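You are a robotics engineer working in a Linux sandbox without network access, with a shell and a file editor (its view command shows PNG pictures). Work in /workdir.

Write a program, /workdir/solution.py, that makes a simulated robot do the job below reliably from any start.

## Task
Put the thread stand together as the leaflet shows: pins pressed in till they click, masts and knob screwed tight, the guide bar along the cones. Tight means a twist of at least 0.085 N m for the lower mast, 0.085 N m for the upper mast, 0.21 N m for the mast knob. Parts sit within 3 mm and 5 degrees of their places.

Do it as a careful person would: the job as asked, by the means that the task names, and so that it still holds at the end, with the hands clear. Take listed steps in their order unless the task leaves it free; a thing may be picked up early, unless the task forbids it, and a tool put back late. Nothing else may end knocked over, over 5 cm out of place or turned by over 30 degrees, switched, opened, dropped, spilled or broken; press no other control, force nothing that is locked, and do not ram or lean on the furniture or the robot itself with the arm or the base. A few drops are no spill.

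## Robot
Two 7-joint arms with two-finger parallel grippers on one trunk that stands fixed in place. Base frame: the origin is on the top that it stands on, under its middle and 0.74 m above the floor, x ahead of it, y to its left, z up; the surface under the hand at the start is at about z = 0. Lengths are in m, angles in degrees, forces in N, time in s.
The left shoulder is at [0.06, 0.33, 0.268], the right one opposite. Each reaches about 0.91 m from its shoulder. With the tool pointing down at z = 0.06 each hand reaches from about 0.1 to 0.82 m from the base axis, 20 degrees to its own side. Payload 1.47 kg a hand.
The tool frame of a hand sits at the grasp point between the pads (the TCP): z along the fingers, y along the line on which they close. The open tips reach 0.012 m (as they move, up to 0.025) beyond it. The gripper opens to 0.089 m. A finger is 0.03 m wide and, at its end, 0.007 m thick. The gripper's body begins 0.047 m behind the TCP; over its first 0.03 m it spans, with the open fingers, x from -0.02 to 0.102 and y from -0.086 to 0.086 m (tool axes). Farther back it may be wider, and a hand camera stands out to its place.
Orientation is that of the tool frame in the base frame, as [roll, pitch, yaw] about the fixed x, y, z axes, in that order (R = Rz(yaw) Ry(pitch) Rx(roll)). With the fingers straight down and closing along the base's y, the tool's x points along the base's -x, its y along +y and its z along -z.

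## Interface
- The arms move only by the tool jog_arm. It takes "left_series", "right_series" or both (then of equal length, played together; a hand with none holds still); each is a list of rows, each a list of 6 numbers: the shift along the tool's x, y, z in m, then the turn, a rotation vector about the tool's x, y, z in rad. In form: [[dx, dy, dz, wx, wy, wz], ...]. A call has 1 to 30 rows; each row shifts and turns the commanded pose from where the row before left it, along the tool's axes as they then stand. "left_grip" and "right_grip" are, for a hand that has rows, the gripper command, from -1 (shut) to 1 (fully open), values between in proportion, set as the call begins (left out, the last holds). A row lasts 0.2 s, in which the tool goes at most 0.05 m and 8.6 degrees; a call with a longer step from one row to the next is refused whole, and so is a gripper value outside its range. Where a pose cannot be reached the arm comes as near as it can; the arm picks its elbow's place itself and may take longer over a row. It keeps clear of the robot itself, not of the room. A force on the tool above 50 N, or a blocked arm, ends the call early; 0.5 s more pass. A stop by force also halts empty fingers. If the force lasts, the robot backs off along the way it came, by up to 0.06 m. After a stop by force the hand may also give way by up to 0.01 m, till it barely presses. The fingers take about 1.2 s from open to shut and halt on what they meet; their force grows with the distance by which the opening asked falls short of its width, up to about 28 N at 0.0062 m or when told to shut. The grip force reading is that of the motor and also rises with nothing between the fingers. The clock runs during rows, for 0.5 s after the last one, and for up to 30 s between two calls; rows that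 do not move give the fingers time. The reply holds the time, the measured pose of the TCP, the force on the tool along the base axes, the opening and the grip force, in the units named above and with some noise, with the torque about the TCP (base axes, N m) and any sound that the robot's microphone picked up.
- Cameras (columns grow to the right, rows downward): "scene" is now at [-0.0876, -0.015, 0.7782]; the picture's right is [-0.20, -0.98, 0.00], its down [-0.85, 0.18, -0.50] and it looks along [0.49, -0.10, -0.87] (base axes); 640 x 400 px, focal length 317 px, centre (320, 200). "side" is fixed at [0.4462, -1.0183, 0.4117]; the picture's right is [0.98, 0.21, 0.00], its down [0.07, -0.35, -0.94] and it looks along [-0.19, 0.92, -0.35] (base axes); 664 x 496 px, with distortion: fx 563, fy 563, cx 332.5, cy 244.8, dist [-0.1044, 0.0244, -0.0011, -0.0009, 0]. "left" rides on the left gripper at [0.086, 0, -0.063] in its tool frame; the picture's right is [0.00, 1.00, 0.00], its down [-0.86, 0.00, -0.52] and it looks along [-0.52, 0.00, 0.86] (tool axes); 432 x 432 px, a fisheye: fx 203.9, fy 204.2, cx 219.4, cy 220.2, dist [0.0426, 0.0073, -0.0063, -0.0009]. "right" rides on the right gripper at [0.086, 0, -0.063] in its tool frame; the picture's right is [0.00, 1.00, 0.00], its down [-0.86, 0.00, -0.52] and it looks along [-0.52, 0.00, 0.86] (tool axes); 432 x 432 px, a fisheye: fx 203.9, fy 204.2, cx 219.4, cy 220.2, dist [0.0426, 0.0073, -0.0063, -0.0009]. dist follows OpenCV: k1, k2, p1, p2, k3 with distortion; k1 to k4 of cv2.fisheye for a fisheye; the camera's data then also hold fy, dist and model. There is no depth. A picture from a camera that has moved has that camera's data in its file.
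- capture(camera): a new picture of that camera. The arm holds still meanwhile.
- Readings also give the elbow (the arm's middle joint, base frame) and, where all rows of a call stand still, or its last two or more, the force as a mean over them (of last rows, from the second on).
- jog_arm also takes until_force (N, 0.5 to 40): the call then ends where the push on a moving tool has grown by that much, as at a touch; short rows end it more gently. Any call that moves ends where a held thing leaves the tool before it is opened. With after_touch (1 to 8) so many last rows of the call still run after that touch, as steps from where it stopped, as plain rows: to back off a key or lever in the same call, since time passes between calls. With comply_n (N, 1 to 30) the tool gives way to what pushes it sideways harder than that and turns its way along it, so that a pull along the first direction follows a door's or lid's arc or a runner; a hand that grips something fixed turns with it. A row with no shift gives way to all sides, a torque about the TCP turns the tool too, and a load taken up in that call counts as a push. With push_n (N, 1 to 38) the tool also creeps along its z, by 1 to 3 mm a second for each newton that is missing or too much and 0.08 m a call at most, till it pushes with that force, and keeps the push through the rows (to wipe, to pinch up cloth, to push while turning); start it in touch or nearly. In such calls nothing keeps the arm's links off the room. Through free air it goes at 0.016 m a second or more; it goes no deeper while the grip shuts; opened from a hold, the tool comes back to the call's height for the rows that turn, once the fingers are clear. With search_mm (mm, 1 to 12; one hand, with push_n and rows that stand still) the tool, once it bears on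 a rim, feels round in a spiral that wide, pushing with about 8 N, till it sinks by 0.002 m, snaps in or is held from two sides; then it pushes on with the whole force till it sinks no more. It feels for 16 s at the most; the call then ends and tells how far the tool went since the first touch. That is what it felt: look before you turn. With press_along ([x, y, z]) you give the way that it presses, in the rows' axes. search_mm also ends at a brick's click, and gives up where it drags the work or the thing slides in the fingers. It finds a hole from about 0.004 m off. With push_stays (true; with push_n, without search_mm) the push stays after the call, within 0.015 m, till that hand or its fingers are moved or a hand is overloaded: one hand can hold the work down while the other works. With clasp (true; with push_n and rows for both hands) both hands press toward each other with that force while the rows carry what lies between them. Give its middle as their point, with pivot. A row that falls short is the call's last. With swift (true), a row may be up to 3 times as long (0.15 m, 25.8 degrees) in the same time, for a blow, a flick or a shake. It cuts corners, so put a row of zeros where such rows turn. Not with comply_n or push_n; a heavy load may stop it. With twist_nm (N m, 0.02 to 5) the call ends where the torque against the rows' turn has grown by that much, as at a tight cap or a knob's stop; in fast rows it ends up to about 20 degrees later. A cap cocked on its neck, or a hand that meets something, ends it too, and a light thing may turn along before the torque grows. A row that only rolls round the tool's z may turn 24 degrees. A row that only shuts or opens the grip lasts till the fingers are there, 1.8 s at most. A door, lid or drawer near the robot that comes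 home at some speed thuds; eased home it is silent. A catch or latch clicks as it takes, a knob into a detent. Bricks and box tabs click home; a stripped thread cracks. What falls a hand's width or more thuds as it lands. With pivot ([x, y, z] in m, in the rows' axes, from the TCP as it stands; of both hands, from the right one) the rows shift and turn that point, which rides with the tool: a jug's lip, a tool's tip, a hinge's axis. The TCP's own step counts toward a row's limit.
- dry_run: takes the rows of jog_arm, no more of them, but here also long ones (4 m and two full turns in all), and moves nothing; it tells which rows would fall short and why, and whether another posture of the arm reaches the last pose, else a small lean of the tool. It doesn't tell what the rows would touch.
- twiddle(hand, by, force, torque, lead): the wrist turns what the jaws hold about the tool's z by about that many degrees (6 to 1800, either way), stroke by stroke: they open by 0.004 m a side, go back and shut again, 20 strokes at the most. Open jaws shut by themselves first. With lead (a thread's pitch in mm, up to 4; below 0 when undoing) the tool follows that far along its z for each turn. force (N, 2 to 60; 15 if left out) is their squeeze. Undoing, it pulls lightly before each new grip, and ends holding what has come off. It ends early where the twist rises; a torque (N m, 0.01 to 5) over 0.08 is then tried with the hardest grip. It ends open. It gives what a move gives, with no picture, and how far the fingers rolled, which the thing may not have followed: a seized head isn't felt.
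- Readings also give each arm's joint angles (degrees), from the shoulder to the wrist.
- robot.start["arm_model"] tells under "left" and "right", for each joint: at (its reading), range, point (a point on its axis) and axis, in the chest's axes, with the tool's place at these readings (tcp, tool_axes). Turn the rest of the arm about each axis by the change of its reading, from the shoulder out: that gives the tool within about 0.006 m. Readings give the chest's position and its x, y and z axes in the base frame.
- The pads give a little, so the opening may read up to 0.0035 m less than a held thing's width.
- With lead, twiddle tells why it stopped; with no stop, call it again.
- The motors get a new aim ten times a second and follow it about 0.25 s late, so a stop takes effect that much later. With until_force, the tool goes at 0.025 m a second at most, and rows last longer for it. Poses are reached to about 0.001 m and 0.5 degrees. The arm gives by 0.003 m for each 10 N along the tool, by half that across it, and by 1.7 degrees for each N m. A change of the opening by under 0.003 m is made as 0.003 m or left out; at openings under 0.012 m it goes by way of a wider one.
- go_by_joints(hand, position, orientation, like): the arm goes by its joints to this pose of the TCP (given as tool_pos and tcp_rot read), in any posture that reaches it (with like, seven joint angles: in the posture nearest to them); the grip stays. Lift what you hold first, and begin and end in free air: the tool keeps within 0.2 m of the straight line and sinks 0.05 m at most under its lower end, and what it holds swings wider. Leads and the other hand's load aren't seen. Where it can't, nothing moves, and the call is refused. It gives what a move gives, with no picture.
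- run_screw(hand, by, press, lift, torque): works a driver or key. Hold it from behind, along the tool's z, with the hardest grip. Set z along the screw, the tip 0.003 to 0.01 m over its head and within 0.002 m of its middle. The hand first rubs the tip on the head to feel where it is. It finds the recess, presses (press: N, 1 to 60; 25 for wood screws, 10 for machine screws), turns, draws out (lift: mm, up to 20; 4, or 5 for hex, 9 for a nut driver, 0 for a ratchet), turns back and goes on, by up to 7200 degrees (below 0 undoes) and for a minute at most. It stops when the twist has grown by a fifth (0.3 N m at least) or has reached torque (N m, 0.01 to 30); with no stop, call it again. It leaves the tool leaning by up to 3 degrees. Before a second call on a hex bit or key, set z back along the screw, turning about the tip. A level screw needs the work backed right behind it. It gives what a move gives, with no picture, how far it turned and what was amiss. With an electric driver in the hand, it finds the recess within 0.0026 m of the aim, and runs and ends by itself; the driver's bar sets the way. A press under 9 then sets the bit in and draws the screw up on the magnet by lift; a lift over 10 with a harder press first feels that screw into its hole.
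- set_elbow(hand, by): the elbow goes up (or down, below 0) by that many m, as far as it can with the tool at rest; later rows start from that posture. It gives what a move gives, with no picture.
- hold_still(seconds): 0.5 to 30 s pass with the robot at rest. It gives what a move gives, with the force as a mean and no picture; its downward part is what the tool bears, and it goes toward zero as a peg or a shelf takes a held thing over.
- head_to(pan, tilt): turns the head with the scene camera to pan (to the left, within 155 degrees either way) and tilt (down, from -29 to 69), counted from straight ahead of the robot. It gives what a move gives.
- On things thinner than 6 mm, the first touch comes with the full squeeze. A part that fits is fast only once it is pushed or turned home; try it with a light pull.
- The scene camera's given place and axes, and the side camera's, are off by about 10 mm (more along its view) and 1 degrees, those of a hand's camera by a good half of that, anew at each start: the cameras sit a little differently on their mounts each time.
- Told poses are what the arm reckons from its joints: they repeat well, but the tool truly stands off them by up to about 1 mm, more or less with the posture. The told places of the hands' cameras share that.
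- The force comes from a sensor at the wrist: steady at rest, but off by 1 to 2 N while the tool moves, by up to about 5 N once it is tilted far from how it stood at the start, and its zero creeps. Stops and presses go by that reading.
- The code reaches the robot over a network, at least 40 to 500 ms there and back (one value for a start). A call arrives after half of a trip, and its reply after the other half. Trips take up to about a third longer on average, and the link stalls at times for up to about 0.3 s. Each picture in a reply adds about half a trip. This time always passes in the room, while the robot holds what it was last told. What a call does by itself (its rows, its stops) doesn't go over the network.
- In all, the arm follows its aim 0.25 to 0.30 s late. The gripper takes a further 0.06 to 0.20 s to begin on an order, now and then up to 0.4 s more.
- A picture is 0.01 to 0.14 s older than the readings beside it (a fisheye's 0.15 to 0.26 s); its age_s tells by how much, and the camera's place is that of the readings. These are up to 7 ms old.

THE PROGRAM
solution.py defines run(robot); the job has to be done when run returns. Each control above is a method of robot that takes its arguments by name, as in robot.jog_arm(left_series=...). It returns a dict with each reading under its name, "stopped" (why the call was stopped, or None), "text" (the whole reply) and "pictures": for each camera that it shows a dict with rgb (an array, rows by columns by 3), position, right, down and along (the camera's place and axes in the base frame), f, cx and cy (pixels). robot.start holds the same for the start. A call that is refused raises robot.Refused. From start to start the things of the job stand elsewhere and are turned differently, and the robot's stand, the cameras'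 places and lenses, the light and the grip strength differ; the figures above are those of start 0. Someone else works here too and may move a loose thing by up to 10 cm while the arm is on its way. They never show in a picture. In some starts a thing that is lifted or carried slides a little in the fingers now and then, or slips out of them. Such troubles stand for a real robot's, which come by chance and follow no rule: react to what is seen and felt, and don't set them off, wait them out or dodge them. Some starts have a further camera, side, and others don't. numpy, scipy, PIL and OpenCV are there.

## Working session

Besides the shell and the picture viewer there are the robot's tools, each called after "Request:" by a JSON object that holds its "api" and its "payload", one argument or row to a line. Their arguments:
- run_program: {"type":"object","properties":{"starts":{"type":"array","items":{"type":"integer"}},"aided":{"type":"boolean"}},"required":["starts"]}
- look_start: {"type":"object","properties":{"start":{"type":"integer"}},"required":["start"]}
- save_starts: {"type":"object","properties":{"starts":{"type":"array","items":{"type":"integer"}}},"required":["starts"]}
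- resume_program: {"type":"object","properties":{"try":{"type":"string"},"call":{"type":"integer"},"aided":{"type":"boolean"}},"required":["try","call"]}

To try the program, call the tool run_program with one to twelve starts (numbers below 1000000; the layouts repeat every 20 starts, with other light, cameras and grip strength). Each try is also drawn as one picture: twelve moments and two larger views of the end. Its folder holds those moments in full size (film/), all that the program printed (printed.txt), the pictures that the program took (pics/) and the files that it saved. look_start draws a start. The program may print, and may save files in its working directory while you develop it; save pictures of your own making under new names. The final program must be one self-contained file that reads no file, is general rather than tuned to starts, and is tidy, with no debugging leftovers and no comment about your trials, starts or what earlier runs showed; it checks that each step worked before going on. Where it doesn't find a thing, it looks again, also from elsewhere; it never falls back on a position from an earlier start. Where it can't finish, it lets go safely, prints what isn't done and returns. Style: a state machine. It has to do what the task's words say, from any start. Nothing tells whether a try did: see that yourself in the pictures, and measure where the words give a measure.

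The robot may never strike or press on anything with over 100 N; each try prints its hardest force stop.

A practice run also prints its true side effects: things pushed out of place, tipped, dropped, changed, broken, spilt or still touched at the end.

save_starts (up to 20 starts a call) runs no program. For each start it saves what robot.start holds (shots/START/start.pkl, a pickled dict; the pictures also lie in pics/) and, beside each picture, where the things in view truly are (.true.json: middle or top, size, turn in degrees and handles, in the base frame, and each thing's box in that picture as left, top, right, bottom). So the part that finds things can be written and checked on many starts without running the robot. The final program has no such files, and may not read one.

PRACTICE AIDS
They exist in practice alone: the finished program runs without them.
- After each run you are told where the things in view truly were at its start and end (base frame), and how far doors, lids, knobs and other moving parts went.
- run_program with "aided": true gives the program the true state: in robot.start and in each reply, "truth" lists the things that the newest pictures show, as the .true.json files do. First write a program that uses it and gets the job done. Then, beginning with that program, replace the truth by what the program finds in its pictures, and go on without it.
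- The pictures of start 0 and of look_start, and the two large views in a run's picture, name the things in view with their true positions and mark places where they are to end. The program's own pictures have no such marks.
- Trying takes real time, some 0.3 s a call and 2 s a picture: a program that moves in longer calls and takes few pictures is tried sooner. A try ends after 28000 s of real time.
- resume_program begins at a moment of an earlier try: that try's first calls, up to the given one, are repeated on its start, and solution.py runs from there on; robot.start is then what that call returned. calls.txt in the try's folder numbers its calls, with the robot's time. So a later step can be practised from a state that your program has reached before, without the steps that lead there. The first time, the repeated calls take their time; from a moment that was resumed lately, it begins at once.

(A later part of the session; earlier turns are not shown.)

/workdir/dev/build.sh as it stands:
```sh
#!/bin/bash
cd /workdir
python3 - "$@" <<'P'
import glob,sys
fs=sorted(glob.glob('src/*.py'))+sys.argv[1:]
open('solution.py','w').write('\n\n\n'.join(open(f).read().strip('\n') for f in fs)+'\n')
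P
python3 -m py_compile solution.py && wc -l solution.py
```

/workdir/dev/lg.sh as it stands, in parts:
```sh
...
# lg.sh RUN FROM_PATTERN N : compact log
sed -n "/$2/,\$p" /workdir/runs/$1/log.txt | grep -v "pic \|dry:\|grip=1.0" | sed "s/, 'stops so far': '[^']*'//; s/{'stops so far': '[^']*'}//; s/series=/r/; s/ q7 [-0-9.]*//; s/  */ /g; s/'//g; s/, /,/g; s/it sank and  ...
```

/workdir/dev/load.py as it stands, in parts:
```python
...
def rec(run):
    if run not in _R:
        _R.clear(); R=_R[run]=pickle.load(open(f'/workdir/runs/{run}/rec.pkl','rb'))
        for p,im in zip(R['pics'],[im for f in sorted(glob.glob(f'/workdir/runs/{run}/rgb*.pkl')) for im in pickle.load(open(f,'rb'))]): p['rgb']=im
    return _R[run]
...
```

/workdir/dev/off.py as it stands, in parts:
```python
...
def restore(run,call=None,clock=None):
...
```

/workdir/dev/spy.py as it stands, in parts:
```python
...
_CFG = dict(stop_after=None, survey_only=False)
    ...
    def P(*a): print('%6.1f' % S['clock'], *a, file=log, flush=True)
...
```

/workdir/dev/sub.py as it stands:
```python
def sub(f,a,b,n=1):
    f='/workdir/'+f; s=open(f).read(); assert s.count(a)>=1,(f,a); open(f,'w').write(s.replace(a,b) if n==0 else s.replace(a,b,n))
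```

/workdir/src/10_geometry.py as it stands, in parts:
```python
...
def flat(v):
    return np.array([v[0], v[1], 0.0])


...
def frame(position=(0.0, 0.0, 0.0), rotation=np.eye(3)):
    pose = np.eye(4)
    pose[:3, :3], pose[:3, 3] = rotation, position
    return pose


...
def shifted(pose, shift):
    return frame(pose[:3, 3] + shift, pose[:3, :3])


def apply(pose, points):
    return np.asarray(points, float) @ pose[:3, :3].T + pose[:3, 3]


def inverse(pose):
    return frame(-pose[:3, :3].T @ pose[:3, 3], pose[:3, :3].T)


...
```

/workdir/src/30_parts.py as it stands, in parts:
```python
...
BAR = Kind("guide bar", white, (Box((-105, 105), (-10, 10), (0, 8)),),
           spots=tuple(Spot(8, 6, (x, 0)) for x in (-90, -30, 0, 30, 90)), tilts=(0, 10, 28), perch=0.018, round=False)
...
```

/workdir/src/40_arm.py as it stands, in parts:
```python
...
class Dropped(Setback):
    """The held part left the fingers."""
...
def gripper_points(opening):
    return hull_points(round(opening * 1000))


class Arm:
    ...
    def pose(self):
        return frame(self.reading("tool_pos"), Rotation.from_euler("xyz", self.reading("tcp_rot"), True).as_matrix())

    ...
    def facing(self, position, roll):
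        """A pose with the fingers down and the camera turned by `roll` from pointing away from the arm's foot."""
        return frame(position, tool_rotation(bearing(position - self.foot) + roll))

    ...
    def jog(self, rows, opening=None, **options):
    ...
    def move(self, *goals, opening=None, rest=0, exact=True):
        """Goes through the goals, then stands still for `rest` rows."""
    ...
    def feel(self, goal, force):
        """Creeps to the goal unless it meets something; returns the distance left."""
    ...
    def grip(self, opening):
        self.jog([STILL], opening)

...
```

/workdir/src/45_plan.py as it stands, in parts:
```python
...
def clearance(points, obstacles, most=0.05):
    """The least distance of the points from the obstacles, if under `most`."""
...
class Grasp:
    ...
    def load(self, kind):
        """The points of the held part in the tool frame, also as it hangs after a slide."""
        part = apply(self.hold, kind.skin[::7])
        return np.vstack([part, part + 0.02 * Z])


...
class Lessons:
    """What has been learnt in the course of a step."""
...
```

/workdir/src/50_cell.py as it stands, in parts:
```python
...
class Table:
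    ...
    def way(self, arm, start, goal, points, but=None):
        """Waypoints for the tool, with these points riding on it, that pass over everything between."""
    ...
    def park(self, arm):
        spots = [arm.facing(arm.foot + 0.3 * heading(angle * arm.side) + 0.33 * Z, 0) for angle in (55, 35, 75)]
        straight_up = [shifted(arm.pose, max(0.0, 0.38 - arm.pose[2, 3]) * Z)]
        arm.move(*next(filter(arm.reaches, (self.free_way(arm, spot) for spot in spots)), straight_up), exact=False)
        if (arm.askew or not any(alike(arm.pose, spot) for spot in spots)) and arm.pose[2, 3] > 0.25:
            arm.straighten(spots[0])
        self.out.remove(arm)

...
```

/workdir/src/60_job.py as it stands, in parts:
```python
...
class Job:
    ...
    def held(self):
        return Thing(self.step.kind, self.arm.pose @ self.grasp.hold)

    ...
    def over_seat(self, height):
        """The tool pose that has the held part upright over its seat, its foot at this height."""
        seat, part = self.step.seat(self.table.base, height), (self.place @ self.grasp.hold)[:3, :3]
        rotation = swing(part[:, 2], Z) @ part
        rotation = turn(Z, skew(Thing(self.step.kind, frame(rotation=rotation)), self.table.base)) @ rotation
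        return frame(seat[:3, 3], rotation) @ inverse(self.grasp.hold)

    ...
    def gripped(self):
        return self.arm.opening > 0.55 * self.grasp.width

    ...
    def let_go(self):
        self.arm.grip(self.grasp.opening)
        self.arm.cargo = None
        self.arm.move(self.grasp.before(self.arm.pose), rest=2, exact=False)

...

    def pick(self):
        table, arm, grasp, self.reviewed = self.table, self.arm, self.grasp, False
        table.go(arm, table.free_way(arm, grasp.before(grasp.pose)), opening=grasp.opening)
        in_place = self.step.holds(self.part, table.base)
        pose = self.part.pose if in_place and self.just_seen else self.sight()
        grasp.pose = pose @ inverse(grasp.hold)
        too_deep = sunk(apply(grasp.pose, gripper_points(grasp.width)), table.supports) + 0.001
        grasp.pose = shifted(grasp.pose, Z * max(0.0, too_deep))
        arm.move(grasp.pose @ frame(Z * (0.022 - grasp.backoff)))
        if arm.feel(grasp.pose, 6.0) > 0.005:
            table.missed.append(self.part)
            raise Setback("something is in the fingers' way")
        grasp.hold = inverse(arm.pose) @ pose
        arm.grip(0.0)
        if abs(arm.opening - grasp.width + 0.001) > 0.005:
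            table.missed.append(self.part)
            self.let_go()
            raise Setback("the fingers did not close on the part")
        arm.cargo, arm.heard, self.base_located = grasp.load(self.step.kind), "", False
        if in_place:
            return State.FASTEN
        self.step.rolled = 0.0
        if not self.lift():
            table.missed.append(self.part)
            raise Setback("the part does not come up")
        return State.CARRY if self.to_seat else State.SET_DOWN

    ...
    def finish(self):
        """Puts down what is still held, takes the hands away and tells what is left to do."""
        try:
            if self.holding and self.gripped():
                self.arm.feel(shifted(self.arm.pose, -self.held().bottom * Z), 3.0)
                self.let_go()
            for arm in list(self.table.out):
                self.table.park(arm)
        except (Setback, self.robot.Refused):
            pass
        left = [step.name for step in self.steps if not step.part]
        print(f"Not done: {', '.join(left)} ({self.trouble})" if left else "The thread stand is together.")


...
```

Request:
{"api": "run_program", "payload": {
  "starts": [79,74,62,71],
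  "aided": true
}}

```text
start 79: the program ran to its end; ended at 431 s after 197 calls; force stops 0; side effects: none; picture: runs/042_start79/film.png
truly, at the start (base frame, m): thread stand base middle [0.226, -0.087, 0.017], turned -78.0 degrees; cone holder middle [-0.004, 0.192, 0.018], turned 63.0 degrees; quilting thread cone middle [0.382, -0.302, 0.058], turned -2.0 degrees; cone holder middle [0.186, 0.257, 0.026], turned 106.0 degrees; quilting thread cone middle [0.452, -0.436, 0.058], turned -145.0 degrees; cone holder middle [0.138, 0.093, 0.026], turned -78.0 degrees; quilting thread cone middle [0.387, -0.219, 0.058], turned -171.0 degrees; stand pincushion middle [0.324, 0.168, 0.023], turned -118.0 degrees; guide bar middle [0.236, -0.382, 0.022], turned -78.0 degrees; cone pin middle [0.247, 0.26, 0.053], turned -78.0 degrees; cone pin middle [0.261, 0.197, 0.053], turned -78.0 degrees; cone pin middle [0.275, 0.133, 0.053], turned -78.0 degrees; lower mast middle [0.286, -0.284, 0.067], turned -78.0 degrees; upper mast middle [0.322, -0.45, 0.06], turned -78.0 degrees; mast knob middle [0.302, -0.528, 0.011], turned 90.0 degrees; thread stand leaflet middle [0.544, -0.141, 0.133], turned -73.0 degrees
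truly, at the end (base frame, m): thread stand base middle [0.226, -0.087, 0.017], turned -78.0 degrees; cone holder middle [-0.004, 0.192, 0.018], turned 63.0 degrees; quilting thread cone middle [0.382, -0.302, 0.058], turned -2.0 degrees; cone holder middle [0.186, 0.257, 0.026], turned 106.0 degrees; quilting thread cone middle [0.452, -0.436, 0.058], turned -145.0 degrees; cone holder middle [0.139, 0.093, 0.026], turned -78.0 degrees; quilting thread cone middle [0.387, -0.219, 0.058], turned -171.0 degrees; stand pincushion middle [0.324, 0.168, 0.023], turned -118.0 degrees; guide bar middle [0.27, -0.077, 0.029], turned 103.0 degrees; cone pin middle [0.209, -0.178, 0.051], turned -108.0 degrees; cone pin middle [0.174, -0.012, 0.051], turned -111.0 degrees; cone pin middle [0.193, -0.095, 0.051], turned -109.0 degrees; lower mast middle [0.286, -0.284, 0.067], turned -78.0 degrees; upper mast middle [0.322, -0.45, 0.06], turned -78.0 degrees; mast knob middle [0.302, -0.528, 0.011], turned 90.0 degrees; cone board middle [0.322, -0.363, 0.011], turned -78.0 degrees
Setback with the guide bar: the part is not in its place
Not done: guide bar, knob (the part is not in its place)
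sim 430 real 912 cpu 90 rss 289 guide bar/check: part is not in its place

start 74: the program ran to its end; ended at 357 s after 154 calls; force stops 0; side effects: none; picture: runs/042_start74/film.png
truly, at the start (base frame, m): thread stand base middle [0.306, -0.076, 0.017], turned -77.0 degrees; cone holder middle [0.125, 0.248, 0.022], turned -178.0 degrees; quilting thread cone middle [0.565, -0.309, 0.05], turned 107.0 degrees; cone holder middle [0.211, 0.179, 0.026], turned -77.0 degrees; quilting thread cone middle [0.605, -0.484, 0.022], turned 68.0 degrees; cone holder middle [0.217, 0.103, 0.026], turned -77.0 degrees; quilting thread cone middle [0.462, -0.243, 0.058], turned -77.0 degrees; stand pincushion middle [0.285, 0.206, 0.027], turned -78.0 degrees; guide bar middle [0.319, -0.371, 0.022], turned -77.0 degrees; cone pin middle [0.324, 0.272, 0.053], turned -77.0 degrees; cone pin middle [0.338, 0.208, 0.053], turned -77.0 degrees; cone pin middle [0.353, 0.145, 0.053], turned -77.0 degrees; lower mast middle [0.369, -0.272, 0.067], turned -77.0 degrees; upper mast middle [0.407, -0.438, 0.06], turned -77.0 degrees; mast knob middle [0.394, -0.393, 0.019], turned -63.0 degrees; thread stand leaflet middle [0.58, 0.057, 0.133], turned -78.0 degrees
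truly, at the end (base frame, m): thread stand base middle [0.306, -0.076, 0.017], turned -77.0 degrees; cone holder middle [0.125, 0.249, 0.022], turned -178.0 degrees; quilting thread cone middle [0.565, -0.309, 0.05], turned 107.0 degrees; cone holder middle [0.212, 0.179, 0.026], turned -77.0 degrees; quilting thread cone middle [0.605, -0.484, 0.022], turned 68.0 degrees; cone holder middle [0.218, 0.104, 0.026], turned -77.0 degrees; quilting thread cone middle [0.462, -0.243, 0.058], turned -77.0 degrees; stand pincushion middle [0.286, 0.207, 0.027], turned -78.0 degrees; guide bar middle [0.322, -0.056, 0.028], turned 105.0 degrees; cone pin middle [0.291, -0.167, 0.051], turned -124.0 degrees; cone pin middle [0.27, -0.086, 0.051], turned -110.0 degrees; cone pin middle [0.253, -0.001, 0.051], turned -118.0 degrees; lower mast middle [0.369, -0.272, 0.067], turned -77.0 degrees; upper mast middle [0.407, -0.438, 0.06], turned -77.0 degrees; mast knob middle [0.394, -0.393, 0.019], turned -63.0 degrees; cone board middle [0.405, -0.351, 0.011], turned -77.0 degrees
Not done: guide bar, knob (the right arm fell short)
sim 356 real 758 cpu 63 rss 259 guide bar/carry: the right arm fell short

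start 62: the program ran to its end; ended at 407 s after 187 calls; force stops 0; side effects: none; picture: runs/042_start62/film.png
truly, at the start (base frame, m): thread stand base middle [0.314, -0.101, 0.017], turned -83.0 degrees; cone holder middle [0.103, 0.239, 0.018], turned 77.0 degrees; quilting thread cone middle [0.494, -0.362, 0.058], turned 35.0 degrees; cone holder middle [0.254, 0.177, 0.026], turned -82.0 degrees; quilting thread cone middle [0.494, -0.492, 0.058], turned -40.0 degrees; cone holder middle [0.253, 0.101, 0.026], turned -82.0 degrees; quilting thread cone middle [0.492, -0.157, 0.022], turned -8.0 degrees; stand pincushion middle [0.346, 0.09, 0.027], turned -20.0 degrees; guide bar middle [0.296, -0.395, 0.022], turned -83.0 degrees; cone pin middle [0.373, 0.26, 0.053], turned -82.0 degrees; cone pin middle [0.382, 0.195, 0.053], turned -82.0 degrees; cone pin middle [0.392, 0.131, 0.053], turned -82.0 degrees; lower mast middle [0.356, -0.302, 0.067], turned -83.0 degrees; upper mast middle [0.376, -0.471, 0.06], turned -83.0 degrees; mast knob middle [0.38, -0.514, 0.019], turned -83.0 degrees; thread stand leaflet middle [0.626, -0.117, 0.133], turned -81.0 degrees
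truly, at the end (base frame, m): thread stand base middle [0.314, -0.101, 0.017], turned -83.0 degrees; cone holder middle [0.103, 0.239, 0.018], turned 77.0 degrees; quilting thread cone middle [0.494, -0.362, 0.058], turned 35.0 degrees; cone holder middle [0.254, 0.176, 0.026], turned -82.0 degrees; quilting thread cone middle [0.494, -0.492, 0.058], turned -40.0 degrees; cone holder middle [0.253, 0.1, 0.026], turned -82.0 degrees; quilting thread cone middle [0.492, -0.157, 0.022], turned -8.0 degrees; stand pincushion middle [0.346, 0.09, 0.027], turned -20.0 degrees; guide bar middle [0.359, -0.095, 0.029], turned 97.0 degrees; cone pin middle [0.291, -0.19, 0.051], turned -139.0 degrees; cone pin middle [0.279, -0.105, 0.051], turned -120.0 degrees; cone pin middle [0.269, -0.021, 0.051], turned -104.0 degrees; lower mast middle [0.356, -0.302, 0.067], turned -83.0 degrees; upper mast middle [0.376, -0.471, 0.06], turned -83.0 degrees; mast knob middle [0.38, -0.514, 0.019], turned -83.0 degrees; cone board middle [0.384, -0.384, 0.011], turned -83.0 degrees
Setback with the guide bar: the part is not in its place
Not done: guide bar, knob (the part is not in its place)
sim 407 real 849 cpu 87 rss 285 guide bar/check: part is not in its place

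start 71: the program ran to its end; ended at 331 s after 154 calls; force stops 1, the hardest at 54 N; side effects: stand guide is still touched; picture: runs/042_start71/film.png
truly, at the start (base frame, m): thread stand base middle [0.279, -0.027, 0.017], turned -82.0 degrees; cone holder middle [0.214, 0.397, 0.018], turned 39.0 degrees; quilting thread cone middle [0.466, -0.279, 0.058], turned -165.0 degrees; cone holder middle [0.282, 0.188, 0.026], turned 47.0 degrees; quilting thread cone middle [0.486, -0.393, 0.058], turned -51.0 degrees; cone holder middle [0.205, 0.159, 0.026], turned -82.0 degrees; quilting thread cone middle [0.466, -0.112, 0.022], turned 8.0 degrees; stand pincushion middle [0.254, 0.322, 0.027], turned -166.0 degrees; guide bar middle [0.269, -0.322, 0.022], turned -82.0 degrees; cone pin middle [0.325, 0.318, 0.053], turned -82.0 degrees; cone pin middle [0.334, 0.254, 0.053], turned -82.0 degrees; cone pin middle [0.344, 0.189, 0.053], turned -82.0 degrees; lower mast middle [0.326, -0.228, 0.067], turned -82.0 degrees; upper mast middle [0.35, -0.396, 0.06], turned -82.0 degrees; mast knob middle [0.336, -0.312, 0.019], turned -82.0 degrees; thread stand leaflet middle [0.576, 0.003, 0.133], turned -80.0 degrees
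truly, at the end (base frame, m): thread stand base middle [0.279, -0.027, 0.017], turned -82.0 degrees; cone holder middle [0.214, 0.397, 0.018], turned 39.0 degrees; quilting thread cone middle [0.466, -0.279, 0.058], turned -165.0 degrees; cone holder middle [0.283, 0.188, 0.026], turned 47.0 degrees; quilting thread cone middle [0.486, -0.393, 0.058], turned -51.0 degrees; cone holder middle [0.206, 0.159, 0.026], turned -82.0 degrees; quilting thread cone middle [0.466, -0.112, 0.022], turned 8.0 degrees; stand pincushion middle [0.254, 0.322, 0.027], turned -166.0 degrees; guide bar middle [0.325, -0.022, 0.033], turned -82.0 degrees; cone pin middle [0.257, -0.117, 0.051], turned -150.0 degrees; cone pin middle [0.245, -0.033, 0.051], turned -134.0 degrees; cone pin middle [0.233, 0.052, 0.051], turned -118.0 degrees; lower mast middle [0.326, -0.228, 0.067], turned -82.0 degrees; upper mast middle [0.35, -0.396, 0.06], turned -82.0 degrees; mast knob middle [0.336, -0.312, 0.019], turned -82.0 degrees; thread stand leaflet middle [0.576, 0.003, 0.133], turned -80.0 degrees
Not done: guide bar, knob (None)
sim 331 real 744 cpu 61 rss 257
```

```bash
cd /workdir; for s in 79 74 62 71; do echo "== $s"; grep -v "pic \|dry:" runs/042_start$s/log.txt | grep -E -B1 "snap" | grep -v "^--" | sed "s/series=/r/; s/ q7 [-0-9.]*//; s/  */ /g; s/'//g; s/, /,/g; s/.*-> \[[^,]*,[^,]*,//; s/ w 0.[0-9]*//; s/stopped.*limit at/LIM/; s/(the read.*after//" | tr '\n' '|'; echo; grep -E "HOUSING|COLLAR" runs/042_start$s/log.txt | sed 's/  */ /g' | tr '\n' '|'; echo;  sed -n '/EDGE DROP/,$p' runs/042_start$s/log.txt | grep -E "found| plan |SETBACK|TIP_OVER|EDGE" | sed "s/  */ /g; s/, /,/g" | cut -c1-100| tr '\n' '|'; echo; done; tail -5 runs/042_start71/log.txt | cut -c1-220;  tail -8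 runs/042_start74/log.txt | cut -c1-200
```

```text
== 79
50.0] F [0.2,5.6,19.0] foot 5.7|46.3] F [-0.1,2.5,16.7] {heard: snap} foot 2.0|54.7] F [-1.8,4.4,16.3] foot -12.3|51.0] F [-1.9,1.2,12.2] {heard: snap} foot -16.0|48.9] F [-1.3,-6.0,11.2] foot 5.0|46.6] F [-1.4,-5.4,12.9] {heard: snap} foot 2.7|
 169.6 HOUSING 5.6 [-0.1 -0.4 0.6]| 173.1 COLLAR 5.4 [ 0.6 -2.2 0.3]| 223.2 COLLAR 2.7 [ 0. -0.3 0.7]| 284.5 COLLAR 4.9 [ 1.2 -0.1 0. ]|
 324.4 EDGE DROP True| 345.0 SETBACK the part is not in its place| 371.7 found guide bar 0.84 at [268.9,-77.1,29.0] tilt 3 ERR [-0.1,-0.1,-0.0] truetilt 3| 371.7 plan right lean 0 slant 3 roll 52->52 w 20.0 cost 0.25 cpu 0.2|
== 74
57.1] F [-2.4,5.0,15.4] foot -5.2|53.7] F [-2.3,2.3,13.6] {heard: snap} foot -8.6|52.2] F [-1.5,3.4,7.1] foot 8.3|50.8] F [-2.8,5.0,11.7] {heard: snap} foot 6.9|52.1] F [-0.7,5.9,18.0] foot 8.0|48.1] F [-0.3,3.3,15.9] {heard: snap} foot 4.0|
 171.1 HOUSING 12.2 [ 0.1 0.3 -0.1]| 176.0 COLLAR 19.1 [ 0.3 0.4 -0.3]| 218.4 COLLAR 2.9 [0.2 0.8 0.5]| 274.9 COLLAR 3.7 [ 0.4 -0.3 0.7]|
 327.7 EDGE DROP False| 331.9 SETBACK the right arm fell short|
== 62
50.3] F [-1.8,2.8,12.0] foot 6.2|48.8] F [-1.3,4.4,16.6] {heard: snap} foot 4.7|55.8] F [-1.6,4.6,14.8] foot 11.6|51.9] F [-0.8,2.8,12.7] {heard: snap} foot 7.7|61.8] F [0.7,0.4,1.2] foot 17.9|52.1] F [0.3,0.2,0.7] {stopped: row 5 (left): it sank and bears again,or is held from two sides,the left too: [0.0004,-0.0001,-0.006],heard: snap} foot 8.2|
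 160.2 HOUSING 4.8 [ 0. -0.1 1.2]| 163.6 COLLAR 3.6 [-0.4 0.5 1. ]| 215.9 COLLAR 1.3 [0.1 0.4 1.2]|
 301.0 EDGE DROP True| 315.0 SETBACK the part is not in its place| 340.3 found guide bar 0.86 at [359.1,-94.5,28.5] tilt 2 ERR [0.1,-0.5,-0.5] truetilt 3| 370.6 plan right lean 0 slant 2 roll 61->59 w 20.0 cost 0.28 cpu 0.2|
== 71
50.0] F [-2.3,4.0,13.0] foot 6.2|46.7] F [-1.7,2.7,9.4] {heard: snap} foot 2.9|54.6] F [-2.9,4.6,24.1] foot 11.3|51.1] F [-2.0,1.8,19.8] {heard: snap} foot 7.9|49.6] F [-1.0,2.1,14.2] foot 5.9|48.3] F [-2.0,4.3,21.1] {heard: snap} foot 4.6|
 156.5 HOUSING 5.0 [-0.3 0.3 1. ]| 159.8 COLLAR 5.1 [ 0.9 -0.8 -2.4]| 206.8 COLLAR 0.9 [-0.5 0.7 1.2]| 269.1 COLLAR 3.8 [-0.3 -0.1 0.9]|
 314.5 EDGE DROP False|
 314.5 drop exc the right arm fell short
 314.5 EDGE DROP False
 314.5 CARRY guide bar call 151
 320.0    pic 26 right call 153
 330.9     jog r force=3.0 series=26 -> [325.4, -25.2, 49.3] F [0.2, 0.7, -0.3] w 0.0199 q7 -107.6 {'stopped': 'row 19 (right): the force on the tool passed its limit at 54 N (the readings are from afte'} foot 30.3
 327.7 drop exc the right arm fell short
 327.7 EDGE DROP False
 327.7 CARRY guide bar call 147
 331.9   SETBACK the right arm fell short
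 341.5     jog r force=3.0 series=26 -> [316.8, -58.2, 55.1] F [0.3, -0.2, -0.5] w 0.02 q7 -162.2 {'stopped': 'row 19 (right): touch'} foot 37.4
 342.9     jog r series=1 grip=-0.15 -> [316.8, -58.2, 55.2] F [0.5, 0.2, 0.4] w 0.038 q7 -162.3  foot 37.5
 356.4    GBJ [47.7, -41.0, -62.2, 110.1, 144.2, -91.6, -133.4] -> [-54.4, -34.9, -0.5, 131.4, -0.3, 83.6, 0.2]
 356.4     go_ r position=3 like=7 orientation=3 -> [231.8, -576.3, 330.1] F [0.1, 0.2, 0.0] w 0.038 q7 0.2  
```

```bash
cd /workdir && cat > /tmp/ed.py <<'E'
exec(open('dev/sub.py').read())
sub('src/60_job.py','''        try:
            if self.holding and self.gripped():
                self.arm.feel(shifted(self.arm.pose, -self.held().bottom * Z), 3.0)
                self.let_go()
            for arm in list(self.table.out):
                self.table.park(arm)
        except (Setback, self.robot.Refused):
            pass
''','''        regardless = suppress(Setback, self.robot.Refused)
        if self.holding and self.gripped():
            with regardless:
                self.arm.feel(shifted(self.arm.pose, -self.held().bottom * Z), 3.0)
            with regardless:
                self.let_go()
        for arm in list(self.table.out):
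            with regardless:
                self.table.park(arm)
''')
E
python /tmp/ed.py
awk '$1>360 && $1<383' runs/041_start58/log.txt | sed "s/series=/r/; s/ q7 [-0-9.]*//; s/  */ /g; s/'//g; s/, /,/g" | cut -c1-150
cat > /tmp/v1.py <<'E'
exec(open('/workdir/dev/load.py').read())
R=rec('041_start58'); P=[p for p in R['pics'] if 345<p['clock']<383]; ims=[p['rgb'] for p in P[-3:]]
print(apply(inverse(R['leaflet']),[.457,.128,0]))
R=rec('041_start50'); print(apply(inverse(R['leaflet']),[.419,.067,0])); P=[p for p in R['pics'] if 975<p['clock']<1010]; ims=[ims[0],ims[2],P[-1]['rgb']]
cv2.imwrite('/tmp/m.png',np.hstack(ims)[...,::-1])
E
python /tmp/v1.py
```

```text
 360.1 pic 33 left call 174
 360.1 found pin 0.49 at [458.0,128.2,6.6] tilt 93 ERR [1.0,0.2,0.6] truetilt 93
 360.1 PLAN right pin call 174
 360.1 ASIDE plan left lean 120 slant 27 roll -65->66 w 8.0 cost 1.01 cpu 2.3
 360.1 PICK right pin call 175
 378.3 jog l r29 grip=-0.42 -> [455.2,89.2,71.5] F [0.3,-0.2,0.4] w 0.026 
 378.3 pic 34 left call 177
 378.3 fit: pin 0.46 at [457.3,129.8,6.6] tilt 93 ERR [0.3,1.8,0.6] truetilt 93 moved [-0.7,1.6,-0.0] 
 378.3 fit: pin 0.44 at [457.3,128.9,6.6] tilt 93 ERR [0.3,0.9,0.6] truetilt 93 moved [-0.4,0.6,0.0] 
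 381.5 jog l force=6.0 r9 -> [455.6,107.5,38.0] F [0.2,-0.1,0.6] w 0.026 {stopped: row 7 (left): touch} 
 381.5 SETBACK something is in the fingers way
 381.5 RECOVER right pin call 179
 382.3 jog l r1 grip=-0.42 -> [455.6,107.3,38.0] F [0.2,-0.3,0.5] w 0.026 
[ 0.07  0.01 -0.01]
[-0.05  0.01 -0.01]
```

View /tmp/m.png

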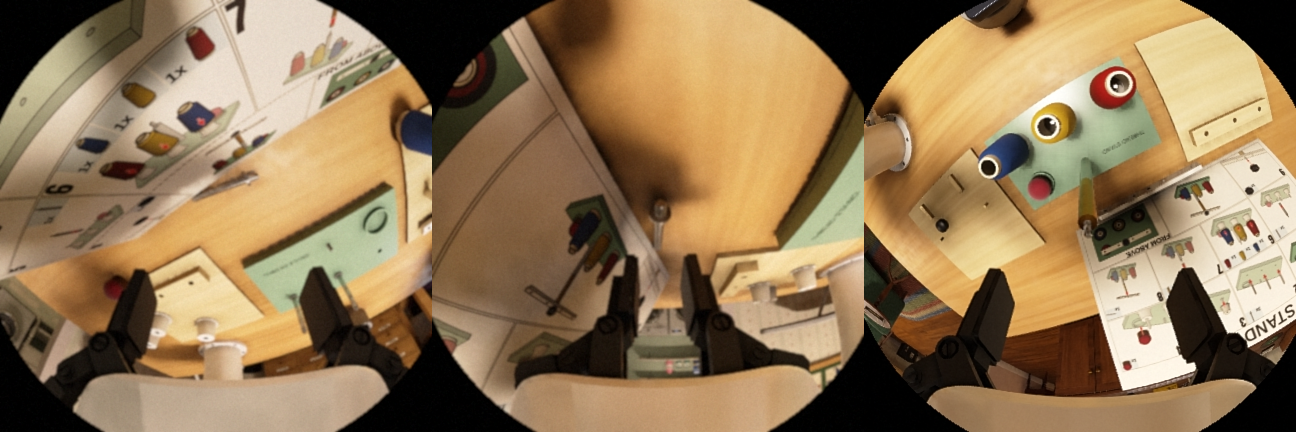

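```bash
cd /workdir && cat > /tmp/ed.py <<'E'
exec(open('dev/sub.py').read())
f='src/60_job.py'
sub(f,'''    def pick(self):
''','''    def reach_in(self):
        """Brings the open fingers round the part, and tells whether they got there."""
        arm, grasp = self.arm, self.grasp
        arm.move(grasp.pose @ frame(Z * (0.022 - grasp.backoff)))
        left = arm.feel(grasp.pose, 6.0)
        if left > 0.002 and clearance(apply(arm.pose, gripper_points(grasp.opening)), [self.table.leaflet]) < 0.02:
            for spread in (0.02, 0.0):  # nudges the leaflet back
                arm.grip(grasp.opening + spread)
            left = arm.feel(grasp.pose, 6.0)
        return left <= 0.005

    def pick(self):
''')
sub(f,'''        arm.move(grasp.pose @ frame(Z * (0.022 - grasp.backoff)))
        if arm.feel(grasp.pose, 6.0) > 0.005:
''','''        if not self.reach_in():
''')
E
python /tmp/ed.py
cat > /tmp/v2.py <<'E'
exec(open('/workdir/dev/off.py').read())
job,R=restore('041_start58',clock=350); T=job.table; p=R['pics'][34]; tool=p['tool'].copy(); tool[:3,3]=[.4556,.1075,.038]
print(clearance(apply(tool,gripper_points(.026)),[T.leaflet]), T.leaflet.pose[:3,3])
E
python /tmp/v2.py
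cat > dev/cfg_edge.py <<'E'
_N = dict(bar=0, pin=0)
def _skip(job, P):
    if job.steps[1].part:
        job.reviewed = True
        for s in job.steps[2:-2]: s.part = True
def _drop(job, P):
    t, arm = job.table, job.arm
    rng = np.random.default_rng(int(abs(t.base[0, 3]) * 1e6) + _N['bar'] + 10 * _N['pin'])
    if job.step.kind is BAR:
        _N['bar'] += 1
        if _N['bar'] > 5: _CFG['limit'] = 0; return
        goal = shifted(job.over_seat(rng.uniform(.2, .28)), t.base[:3, 0] * rng.uniform(-.06, .06) + t.base[:3, 1] * rng.choice([-.03, .08, .12]))
    elif job.step is job.steps[_N['pin']]:
        _N['pin'] += 1
        if _N['pin'] == 1: p = apply(t.leaflet.pose, (rng.uniform(-.1, .1), .012, 0))
        else: p = apply(t.base, (rng.uniform(0, .25), rng.uniform(-.05, .15), 0))
        goal = arm.facing(flat(p) + .16 * Z, 0)
        if _N['pin'] == 1: goal = min((arm.facing(flat(p) + .16 * Z, r) for r in (-100, -50, 0, 50, 100)), key=lambda g: -clearance(apply(g, arm.bulk), [t.leaflet], .1))
    else: return
    try: arm.move(*t.way(arm, arm.pose, goal, arm.bulk, job.part)); arm.jog([np.array([0, 0, 0, .1 * rng.choice([-1, 1]), 0, 0])] * 3, .06); arm.move(goal); arm.grip(0)
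    except Setback as e: P('drop exc', e); arm.grip(.06); arm.grip(0)
    P('DROPPED'); job.lessons = Lessons(); raise Dropped('forced')
_CFG.update(limit=1000, before={'carry': _drop, 'next': _skip})
E
cp dev/cfg_edge.py dev/cfg.py; awk 'length>120' src/*.py; dev/build.sh dev/spy.py
```

```text
0.007830295035974594 [0.48 0.07 0.  ]
2228 solution.py
```

```bash
cd /workdir && sed -i 's/\[self.table.leaflet\]) < 0.02:/[self.table.leaflet]) < 0.013:/' src/60_job.py && dev/build.sh dev/spy.py
```

```text
2228 solution.py
```

Request:
{"api": "run_program", "payload": {
  "starts": [78,70,79,74,63,71],
  "aided": true
}}

```text
start 78: the program ran to its end; ended at 1006 s after 443 calls; force stops 0; side effects: none; picture: runs/043_start78/film.png
truly, at the start (base frame, m): thread stand base middle [0.275, 0.026, 0.017], turned -84.0 degrees; cone holder middle [0.209, 0.445, 0.018], turned 149.0 degrees; quilting thread cone middle [0.501, -0.225, 0.05], turned 153.0 degrees; cone holder middle [0.212, 0.291, 0.026], turned -84.0 degrees; quilting thread cone middle [0.533, -0.299, 0.022], turned 108.0 degrees; cone holder middle [0.268, 0.369, 0.026], turned 150.0 degrees; quilting thread cone middle [0.432, -0.137, 0.058], turned 154.0 degrees; stand pincushion middle [0.39, 0.371, 0.023], turned -159.0 degrees; guide bar middle [0.251, -0.268, 0.022], turned -84.0 degrees; cone pin middle [0.335, 0.369, 0.053], turned -84.0 degrees; cone pin middle [0.342, 0.304, 0.053], turned -84.0 degrees; cone pin middle [0.348, 0.239, 0.053], turned -84.0 degrees; lower mast middle [0.312, -0.177, 0.067], turned -84.0 degrees; upper mast middle [0.33, -0.346, 0.06], turned -84.0 degrees; mast knob middle [0.341, -0.24, 0.019], turned -56.0 degrees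; thread stand leaflet middle [0.576, 0.078, 0.133], turned -81.0 degrees
truly, at the end (base frame, m): thread stand base middle [0.275, 0.026, 0.017], turned -84.0 degrees; cone holder middle [0.209, 0.445, 0.018], turned 149.0 degrees; quilting thread cone middle [0.501, -0.225, 0.05], turned 153.0 degrees; cone holder middle [0.213, 0.291, 0.026], turned -84.0 degrees; quilting thread cone middle [0.533, -0.299, 0.022], turned 108.0 degrees; cone holder middle [0.268, 0.369, 0.026], turned 150.0 degrees; quilting thread cone middle [0.432, -0.137, 0.058], turned 154.0 degrees; stand pincushion middle [0.39, 0.371, 0.023], turned -159.0 degrees; guide bar middle [0.251, -0.268, 0.022], turned -84.0 degrees; cone pin middle [0.239, 0.023, 0.051], turned -110.0 degrees; cone pin middle [0.342, 0.304, 0.053], turned -84.0 degrees; cone pin middle [0.232, 0.107, 0.051], turned 168.0 degrees; lower mast middle [0.312, -0.177, 0.067], turned -84.0 degrees; upper mast middle [0.33, -0.346, 0.06], turned -84.0 degrees; mast knob middle [0.341, -0.24, 0.019], turned -56.0 degrees; pin board middle [0.272, 0.297, 0.011], turned -84.0 degrees
Setback with the left pin: forced
Setback with the left pin: there is no way to take the pin
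Setback with the left pin: stopped in row 5 (right hand): the held thing left the tool; the commanded pose is now the measured one
Setback with the middle pin: forced
Setback with the middle pin: there is no way to take the pin
Not done: guide bar, knob (there is no way to take the pin)
sim 1005 real 2054 cpu 358 rss 385 left pin/plan: s no way to take the pin; left pin/fit: DROP; middle pin/plan: s no way to take the pin

start 70: the program ran to its end; ended at 420 s after 207 calls; force stops 0; side effects: none; picture: runs/043_start70/film.png
truly, at the start (base frame, m): thread stand base middle [0.272, -0.011, 0.017], turned -88.0 degrees; cone holder middle [0.131, 0.418, 0.018], turned 10.0 degrees; quilting thread cone middle [0.405, -0.192, 0.058], turned 126.0 degrees; cone holder middle [0.303, 0.307, 0.026], turned 104.0 degrees; quilting thread cone middle [0.389, -0.42, 0.058], turned -115.0 degrees; cone holder middle [0.219, 0.183, 0.026], turned -88.0 degrees; quilting thread cone middle [0.478, -0.28, 0.05], turned -94.0 degrees; stand pincushion middle [0.294, 0.209, 0.027], turned 23.0 degrees; guide bar middle [0.228, -0.302, 0.022], turned -88.0 degrees; cone pin middle [0.357, 0.327, 0.053], turned -88.0 degrees; cone pin middle [0.359, 0.262, 0.053], turned -88.0 degrees; cone pin middle [0.361, 0.197, 0.053], turned -88.0 degrees; lower mast middle [0.295, -0.215, 0.067], turned -88.0 degrees; upper mast middle [0.3, -0.385, 0.06], turned -88.0 degrees; mast knob middle [0.275, -0.344, 0.019], turned -174.0 degrees; thread stand leaflet middle [0.523, 0.118, 0.133], turned -88.0 degrees
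truly, at the end (base frame, m): thread stand base middle [0.272, -0.011, 0.017], turned -88.0 degrees; cone holder middle [0.131, 0.418, 0.018], turned 10.0 degrees; quilting thread cone middle [0.405, -0.192, 0.058], turned 126.0 degrees; cone holder middle [0.304, 0.307, 0.026], turned 104.0 degrees; quilting thread cone middle [0.389, -0.42, 0.058], turned -115.0 degrees; cone holder middle [0.219, 0.183, 0.026], turned -88.0 degrees; quilting thread cone middle [0.478, -0.28, 0.05], turned -94.0 degrees; stand pincushion middle [0.294, 0.209, 0.027], turned 23.0 degrees; guide bar middle [0.228, -0.302, 0.022], turned -88.0 degrees; cone pin middle [0.357, 0.327, 0.053], turned -88.0 degrees; cone pin middle [0.359, 0.262, 0.053], turned -88.0 degrees; cone pin middle [0.344, 0.13, 0.006], turned 70.0 degrees; lower mast middle [0.295, -0.215, 0.067], turned -88.0 degrees; upper mast middle [0.3, -0.385, 0.06], turned -88.0 degrees; mast knob middle [0.275, -0.344, 0.019], turned -174.0 degrees; cone board middle [0.316, -0.299, 0.011], turned -88.0 degrees
Setback with the left pin: forced
Setback with the left pin: there is no way to take the pin
Setback with the left pin: there is no way to take the pin
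Setback with the left pin: there is no way to take the pin
Setback with the left pin: there is no way to take the pin
Setback with the left pin: there is no way to take the pin
Setback with the left pin: there is no way to take the pin
Setback with the left pin: there is no way to take the pin
Setback with the left pin: there is no way to take the pin
Setback with the left pin: there is no way to take the pin
Not done: left pin, middle pin, right pin, left holder, middle holder, right holder, pincushion, lower mast, red cone, yellow cone, blue cone, upper mast, guide bar, knob (there is no way to take the pin)
sim 420 real 977 cpu 193 rss 308 left pin/plan: s no way to take the pin; left pin/plan: s no way to take the pin; left pin/plan: s no way to take the pin; left pin/plan: s no way to take the pin; left pin/plan: s no way to take the pin; left pin/plan: s no way to take the pin; left pin/plan: s no way to take the pin; left pin/plan: s no way to take the pin

start 79: the program ran to its end; ended at 725 s after 310 calls; force stops 0; side effects: none; picture: runs/043_start79/film.png
truly, at the start (base frame, m): thread stand base middle [0.226, -0.087, 0.017], turned -78.0 degrees; cone holder middle [-0.004, 0.192, 0.018], turned 63.0 degrees; quilting thread cone middle [0.382, -0.302, 0.058], turned -2.0 degrees; cone holder middle [0.186, 0.257, 0.026], turned 106.0 degrees; quilting thread cone middle [0.452, -0.436, 0.058], turned -145.0 degrees; cone holder middle [0.138, 0.093, 0.026], turned -78.0 degrees; quilting thread cone middle [0.387, -0.219, 0.058], turned -171.0 degrees; stand pincushion middle [0.324, 0.168, 0.023], turned -118.0 degrees; guide bar middle [0.236, -0.382, 0.022], turned -78.0 degrees; cone pin middle [0.247, 0.26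, 0.053], turned -78.0 degrees; cone pin middle [0.261, 0.197, 0.053], turned -78.0 degrees; cone pin middle [0.275, 0.133, 0.053], turned -78.0 degrees; lower mast middle [0.286, -0.284, 0.067], turned -78.0 degrees; upper mast middle [0.322, -0.45, 0.06], turned -78.0 degrees; mast knob middle [0.302, -0.528, 0.011], turned 90.0 degrees; thread stand leaflet middle [0.544, -0.141, 0.133], turned -73.0 degrees
truly, at the end (base frame, m): thread stand base middle [0.226, -0.087, 0.017], turned -78.0 degrees; cone holder middle [-0.004, 0.192, 0.018], turned 63.0 degrees; quilting thread cone middle [0.382, -0.302, 0.058], turned -2.0 degrees; cone holder middle [0.186, 0.257, 0.026], turned 107.0 degrees; quilting thread cone middle [0.452, -0.436, 0.058], turned -145.0 degrees; cone holder middle [0.14, 0.093, 0.026], turned -78.0 degrees; quilting thread cone middle [0.387, -0.219, 0.058], turned -171.0 degrees; stand pincushion middle [0.325, 0.168, 0.024], turned -118.0 degrees; guide bar middle [0.236, -0.382, 0.022], turned -78.0 degrees; cone pin middle [0.248, 0.261, 0.053], turned -77.0 degrees; cone pin middle [0.133, 0.033, 0.006], turned -68.0 degrees; cone pin middle [0.174, -0.012, 0.051], turned -44.0 degrees; lower mast middle [0.286, -0.284, 0.067], turned -78.0 degrees; upper mast middle [0.322, -0.45, 0.06], turned -78.0 degrees; mast knob middle [0.302, -0.528, 0.011], turned 90.0 degrees; cone board middle [0.322, -0.363, 0.011], turned -78.0 degrees
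Setback with the left pin: forced
Setback with the middle pin: forced
Setback with the middle pin: there is no way to take the pin
Setback with the middle pin: there is no way to take the pin
Setback with the middle pin: there is no way to take the pin
Setback with the middle pin: there is no way to take the pin
Setback with the middle pin: there is no way to take the pin
Setback with the middle pin: there is no way to take the pin
Setback with the middle pin: there is no way to take the pin
Setback with the middle pin: there is no way to take the pin
Setback with the middle pin: there is no way to take the pin
Not done: middle pin, right pin, left holder, middle holder, right holder, pincushion, lower mast, red cone, yellow cone, blue cone, upper mast, guide bar, knob (there is no way to take the pin)
sim 725 real 1419 cpu 221 rss 323 middle pin/plan: s no way to take the pin; middle pin/plan: s no way to take the pin; middle pin/plan: s no way to take the pin; middle pin/plan: s no way to take the pin; middle pin/plan: s no way to take the pin; middle pin/plan: s no way to take the pin; middle pin/plan: s no way to take the pin; middle pin/plan: s no way to take the pin

start 74: the program ran to its end; ended at 1009 s after 388 calls; force stops 0; side effects: none; picture: runs/043_start74/film.png
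truly, at the start (base frame, m): thread stand base middle [0.306, -0.076, 0.017], turned -77.0 degrees; cone holder middle [0.125, 0.248, 0.022], turned -178.0 degrees; quilting thread cone middle [0.565, -0.309, 0.05], turned 107.0 degrees; cone holder middle [0.211, 0.179, 0.026], turned -77.0 degrees; quilting thread cone middle [0.605, -0.484, 0.022], turned 68.0 degrees; cone holder middle [0.217, 0.103, 0.026], turned -77.0 degrees; quilting thread cone middle [0.462, -0.243, 0.058], turned -77.0 degrees; stand pincushion middle [0.285, 0.206, 0.027], turned -78.0 degrees; guide bar middle [0.319, -0.371, 0.022], turned -77.0 degrees; cone pin middle [0.324, 0.272, 0.053], turned -77.0 degrees; cone pin middle [0.338, 0.208, 0.053], turned -77.0 degrees; cone pin middle [0.353, 0.145, 0.053], turned -77.0 degrees; lower mast middle [0.369, -0.272, 0.067], turned -77.0 degrees; upper mast middle [0.407, -0.438, 0.06], turned -77.0 degrees; mast knob middle [0.394, -0.393, 0.019], turned -63.0 degrees; thread stand leaflet middle [0.58, 0.057, 0.133], turned -78.0 degrees
truly, at the end (base frame, m): thread stand base middle [0.306, -0.076, 0.017], turned -77.0 degrees; cone holder middle [0.124, 0.249, 0.022], turned -178.0 degrees; quilting thread cone middle [0.565, -0.309, 0.05], turned 107.0 degrees; cone holder middle [0.213, 0.181, 0.026], turned -76.0 degrees; quilting thread cone middle [0.605, -0.484, 0.022], turned 68.0 degrees; cone holder middle [0.217, 0.102, 0.026], turned -75.0 degrees; quilting thread cone middle [0.463, -0.244, 0.058], turned -77.0 degrees; stand pincushion middle [0.285, 0.207, 0.027], turned -78.0 degrees; guide bar middle [0.319, -0.371, 0.022], turned -77.0 degrees; cone pin middle [0.323, 0.272, 0.053], turned -77.0 degrees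; cone pin middle [0.14, 0.213, 0.01], turned 156.0 degrees; cone pin middle [0.253, 0.0, 0.051], turned -166.0 degrees; lower mast middle [0.369, -0.272, 0.067], turned -76.0 degrees; upper mast middle [0.407, -0.438, 0.06], turned -77.0 degrees; mast knob middle [0.394, -0.394, 0.019], turned -63.0 degrees; cone board middle [0.405, -0.351, 0.011], turned -77.0 degrees
Setback with the left pin: forced
Setback with the left pin: stopped in row 9 (right hand): the arm was blocked (hand on something outside); the commanded pose is now the measured one
Setback with the left pin: the part is not where it was
Setback with the middle pin: forced
Setback with the middle pin: there is no way to take the pin
Not done: middle pin, right pin, left holder, middle holder, right holder, pincushion, lower mast, red cone, yellow cone, blue cone, upper mast, guide bar, knob (there is no way to take the pin)
sim 1009 real 2015 cpu 320 rss 364 left pin/fit:  is now the measured one; left pin/pick: part is not where it was; middle pin/plan: s no way to take the pin; middle pin/plan: s no way to take the pin

start 63: the program ran to its end; ended at 1030 s after 379 calls; force stops 0; side effects: none; picture: runs/043_start63/film.png
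truly, at the start (base frame, m): thread stand base middle [0.284, -0.106, 0.017], turned -96.0 degrees; cone holder middle [0.181, 0.331, 0.018], turned -97.0 degrees; quilting thread cone middle [0.451, -0.453, 0.05], turned -7.0 degrees; cone holder middle [0.275, 0.167, 0.026], turned -96.0 degrees; quilting thread cone middle [0.434, -0.592, 0.022], turned -135.0 degrees; cone holder middle [0.347, 0.18, 0.026], turned 57.0 degrees; quilting thread cone middle [0.378, -0.38, 0.058], turned -130.0 degrees; stand pincushion middle [0.315, 0.09, 0.027], turned 0.0 degrees; guide bar middle [0.203, -0.389, 0.022], turned -96.0 degrees; cone pin middle [0.41, 0.219, 0.053], turned -96.0 degrees; cone pin middle [0.404, 0.154, 0.053], turned -96.0 degrees; cone pin middle [0.398, 0.089, 0.053], turned -96.0 degrees; lower mast middle [0.281, -0.311, 0.067], turned -96.0 degrees; upper mast middle [0.265, -0.48, 0.06], turned -96.0 degrees; mast knob middle [0.262, -0.373, 0.019], turned 25.0 degrees; thread stand leaflet middle [0.588, -0.147, 0.133], turned -89.0 degrees
truly, at the end (base frame, m): 
Setback with the left pin: forced
Setback with the middle pin: forced
Setback with the guide bar: forced
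Setback with the guide bar: forced
Setback with the guide bar: forced
Setback with the guide bar: forced
Setback with the guide bar: forced
Setback with the guide bar: there is no way to take the guide bar
Not done: guide bar, knob (there is no way to take the guide bar)
sim 1030 real 2164 cpu 466 rss 350 guide bar/plan: ay to take the guide bar

start 71: the program ran to its end; ended at 608 s after 281 calls; force stops 0; side effects: none; picture: runs/043_start71/film.png
truly, at the start (base frame, m): thread stand base middle [0.279, -0.027, 0.017], turned -82.0 degrees; cone holder middle [0.214, 0.397, 0.018], turned 39.0 degrees; quilting thread cone middle [0.466, -0.279, 0.058], turned -165.0 degrees; cone holder middle [0.282, 0.188, 0.026], turned 47.0 degrees; quilting thread cone middle [0.486, -0.393, 0.058], turned -51.0 degrees; cone holder middle [0.205, 0.159, 0.026], turned -82.0 degrees; quilting thread cone middle [0.466, -0.112, 0.022], turned 8.0 degrees; stand pincushion middle [0.254, 0.322, 0.027], turned -166.0 degrees; guide bar middle [0.269, -0.322, 0.022], turned -82.0 degrees; cone pin middle [0.325, 0.318, 0.053], turned -82.0 degrees; cone pin middle [0.334, 0.254, 0.053], turned -82.0 degrees; cone pin middle [0.344, 0.189, 0.053], turned -82.0 degrees; lower mast middle [0.326, -0.228, 0.067], turned -82.0 degrees; upper mast middle [0.35, -0.396, 0.06], turned -82.0 degrees; mast knob middle [0.336, -0.312, 0.019], turned -82.0 degrees; thread stand leaflet middle [0.576, 0.003, 0.133], turned -80.0 degrees
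truly, at the end (base frame, m): thread stand base middle [0.279, -0.027, 0.017], turned -82.0 degrees; cone holder middle [0.214, 0.397, 0.018], turned 39.0 degrees; quilting thread cone middle [0.466, -0.279, 0.058], turned -165.0 degrees; cone holder middle [0.282, 0.188, 0.026], turned 47.0 degrees; quilting thread cone middle [0.486, -0.393, 0.058], turned -51.0 degrees; cone holder middle [0.205, 0.159, 0.026], turned -82.0 degrees; quilting thread cone middle [0.457, -0.111, 0.022], turned 19.0 degrees; stand pincushion middle [0.254, 0.322, 0.027], turned -166.0 degrees; guide bar middle [0.269, -0.322, 0.022], turned -82.0 degrees; cone pin middle [0.325, 0.318, 0.053], turned -82.0 degrees; cone pin middle [0.334, 0.254, 0.053], turned -82.0 degrees; cone pin middle [0.488, -0.122, 0.006], turned 13.0 degrees; lower mast middle [0.326, -0.228, 0.067], turned -82.0 degrees; upper mast middle [0.35, -0.396, 0.06], turned -82.0 degrees; mast knob middle [0.336, -0.312, 0.019], turned -82.0 degrees; cone board middle [0.356, -0.309, 0.011], turned -82.0 degrees
Setback with the left pin: forced
Setback with the left pin: there is no way to take the pin
Setback with the left pin: there is no way to take the pin
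Setback with the left pin: there is no way to take the pin
Setback with the left pin: there is no way to take the pin
Setback with the left pin: there is no way to take the pin
Setback with the left pin: there is no way to take the pin
Setback with the left pin: there is no way to take the pin
Setback with the left pin: there is no way to take the pin
Setback with the left pin: there is no way to take the pin
Not done: left pin, middle pin, right pin, left holder, middle holder, right holder, pincushion, lower mast, red cone, yellow cone, blue cone, upper mast, guide bar, knob (there is no way to take the pin)
sim 608 real 1285 cpu 271 rss 360 left pin/plan: s no way to take the pin; left pin/plan: s no way to take the pin; left pin/plan: s no way to take the pin; left pin/plan: s no way to take the pin; left pin/plan: s no way to take the pin; left pin/plan: s no way to take the pin; left pin/plan: s no way to take the pin; left pin/plan: s no way to take the pin
```

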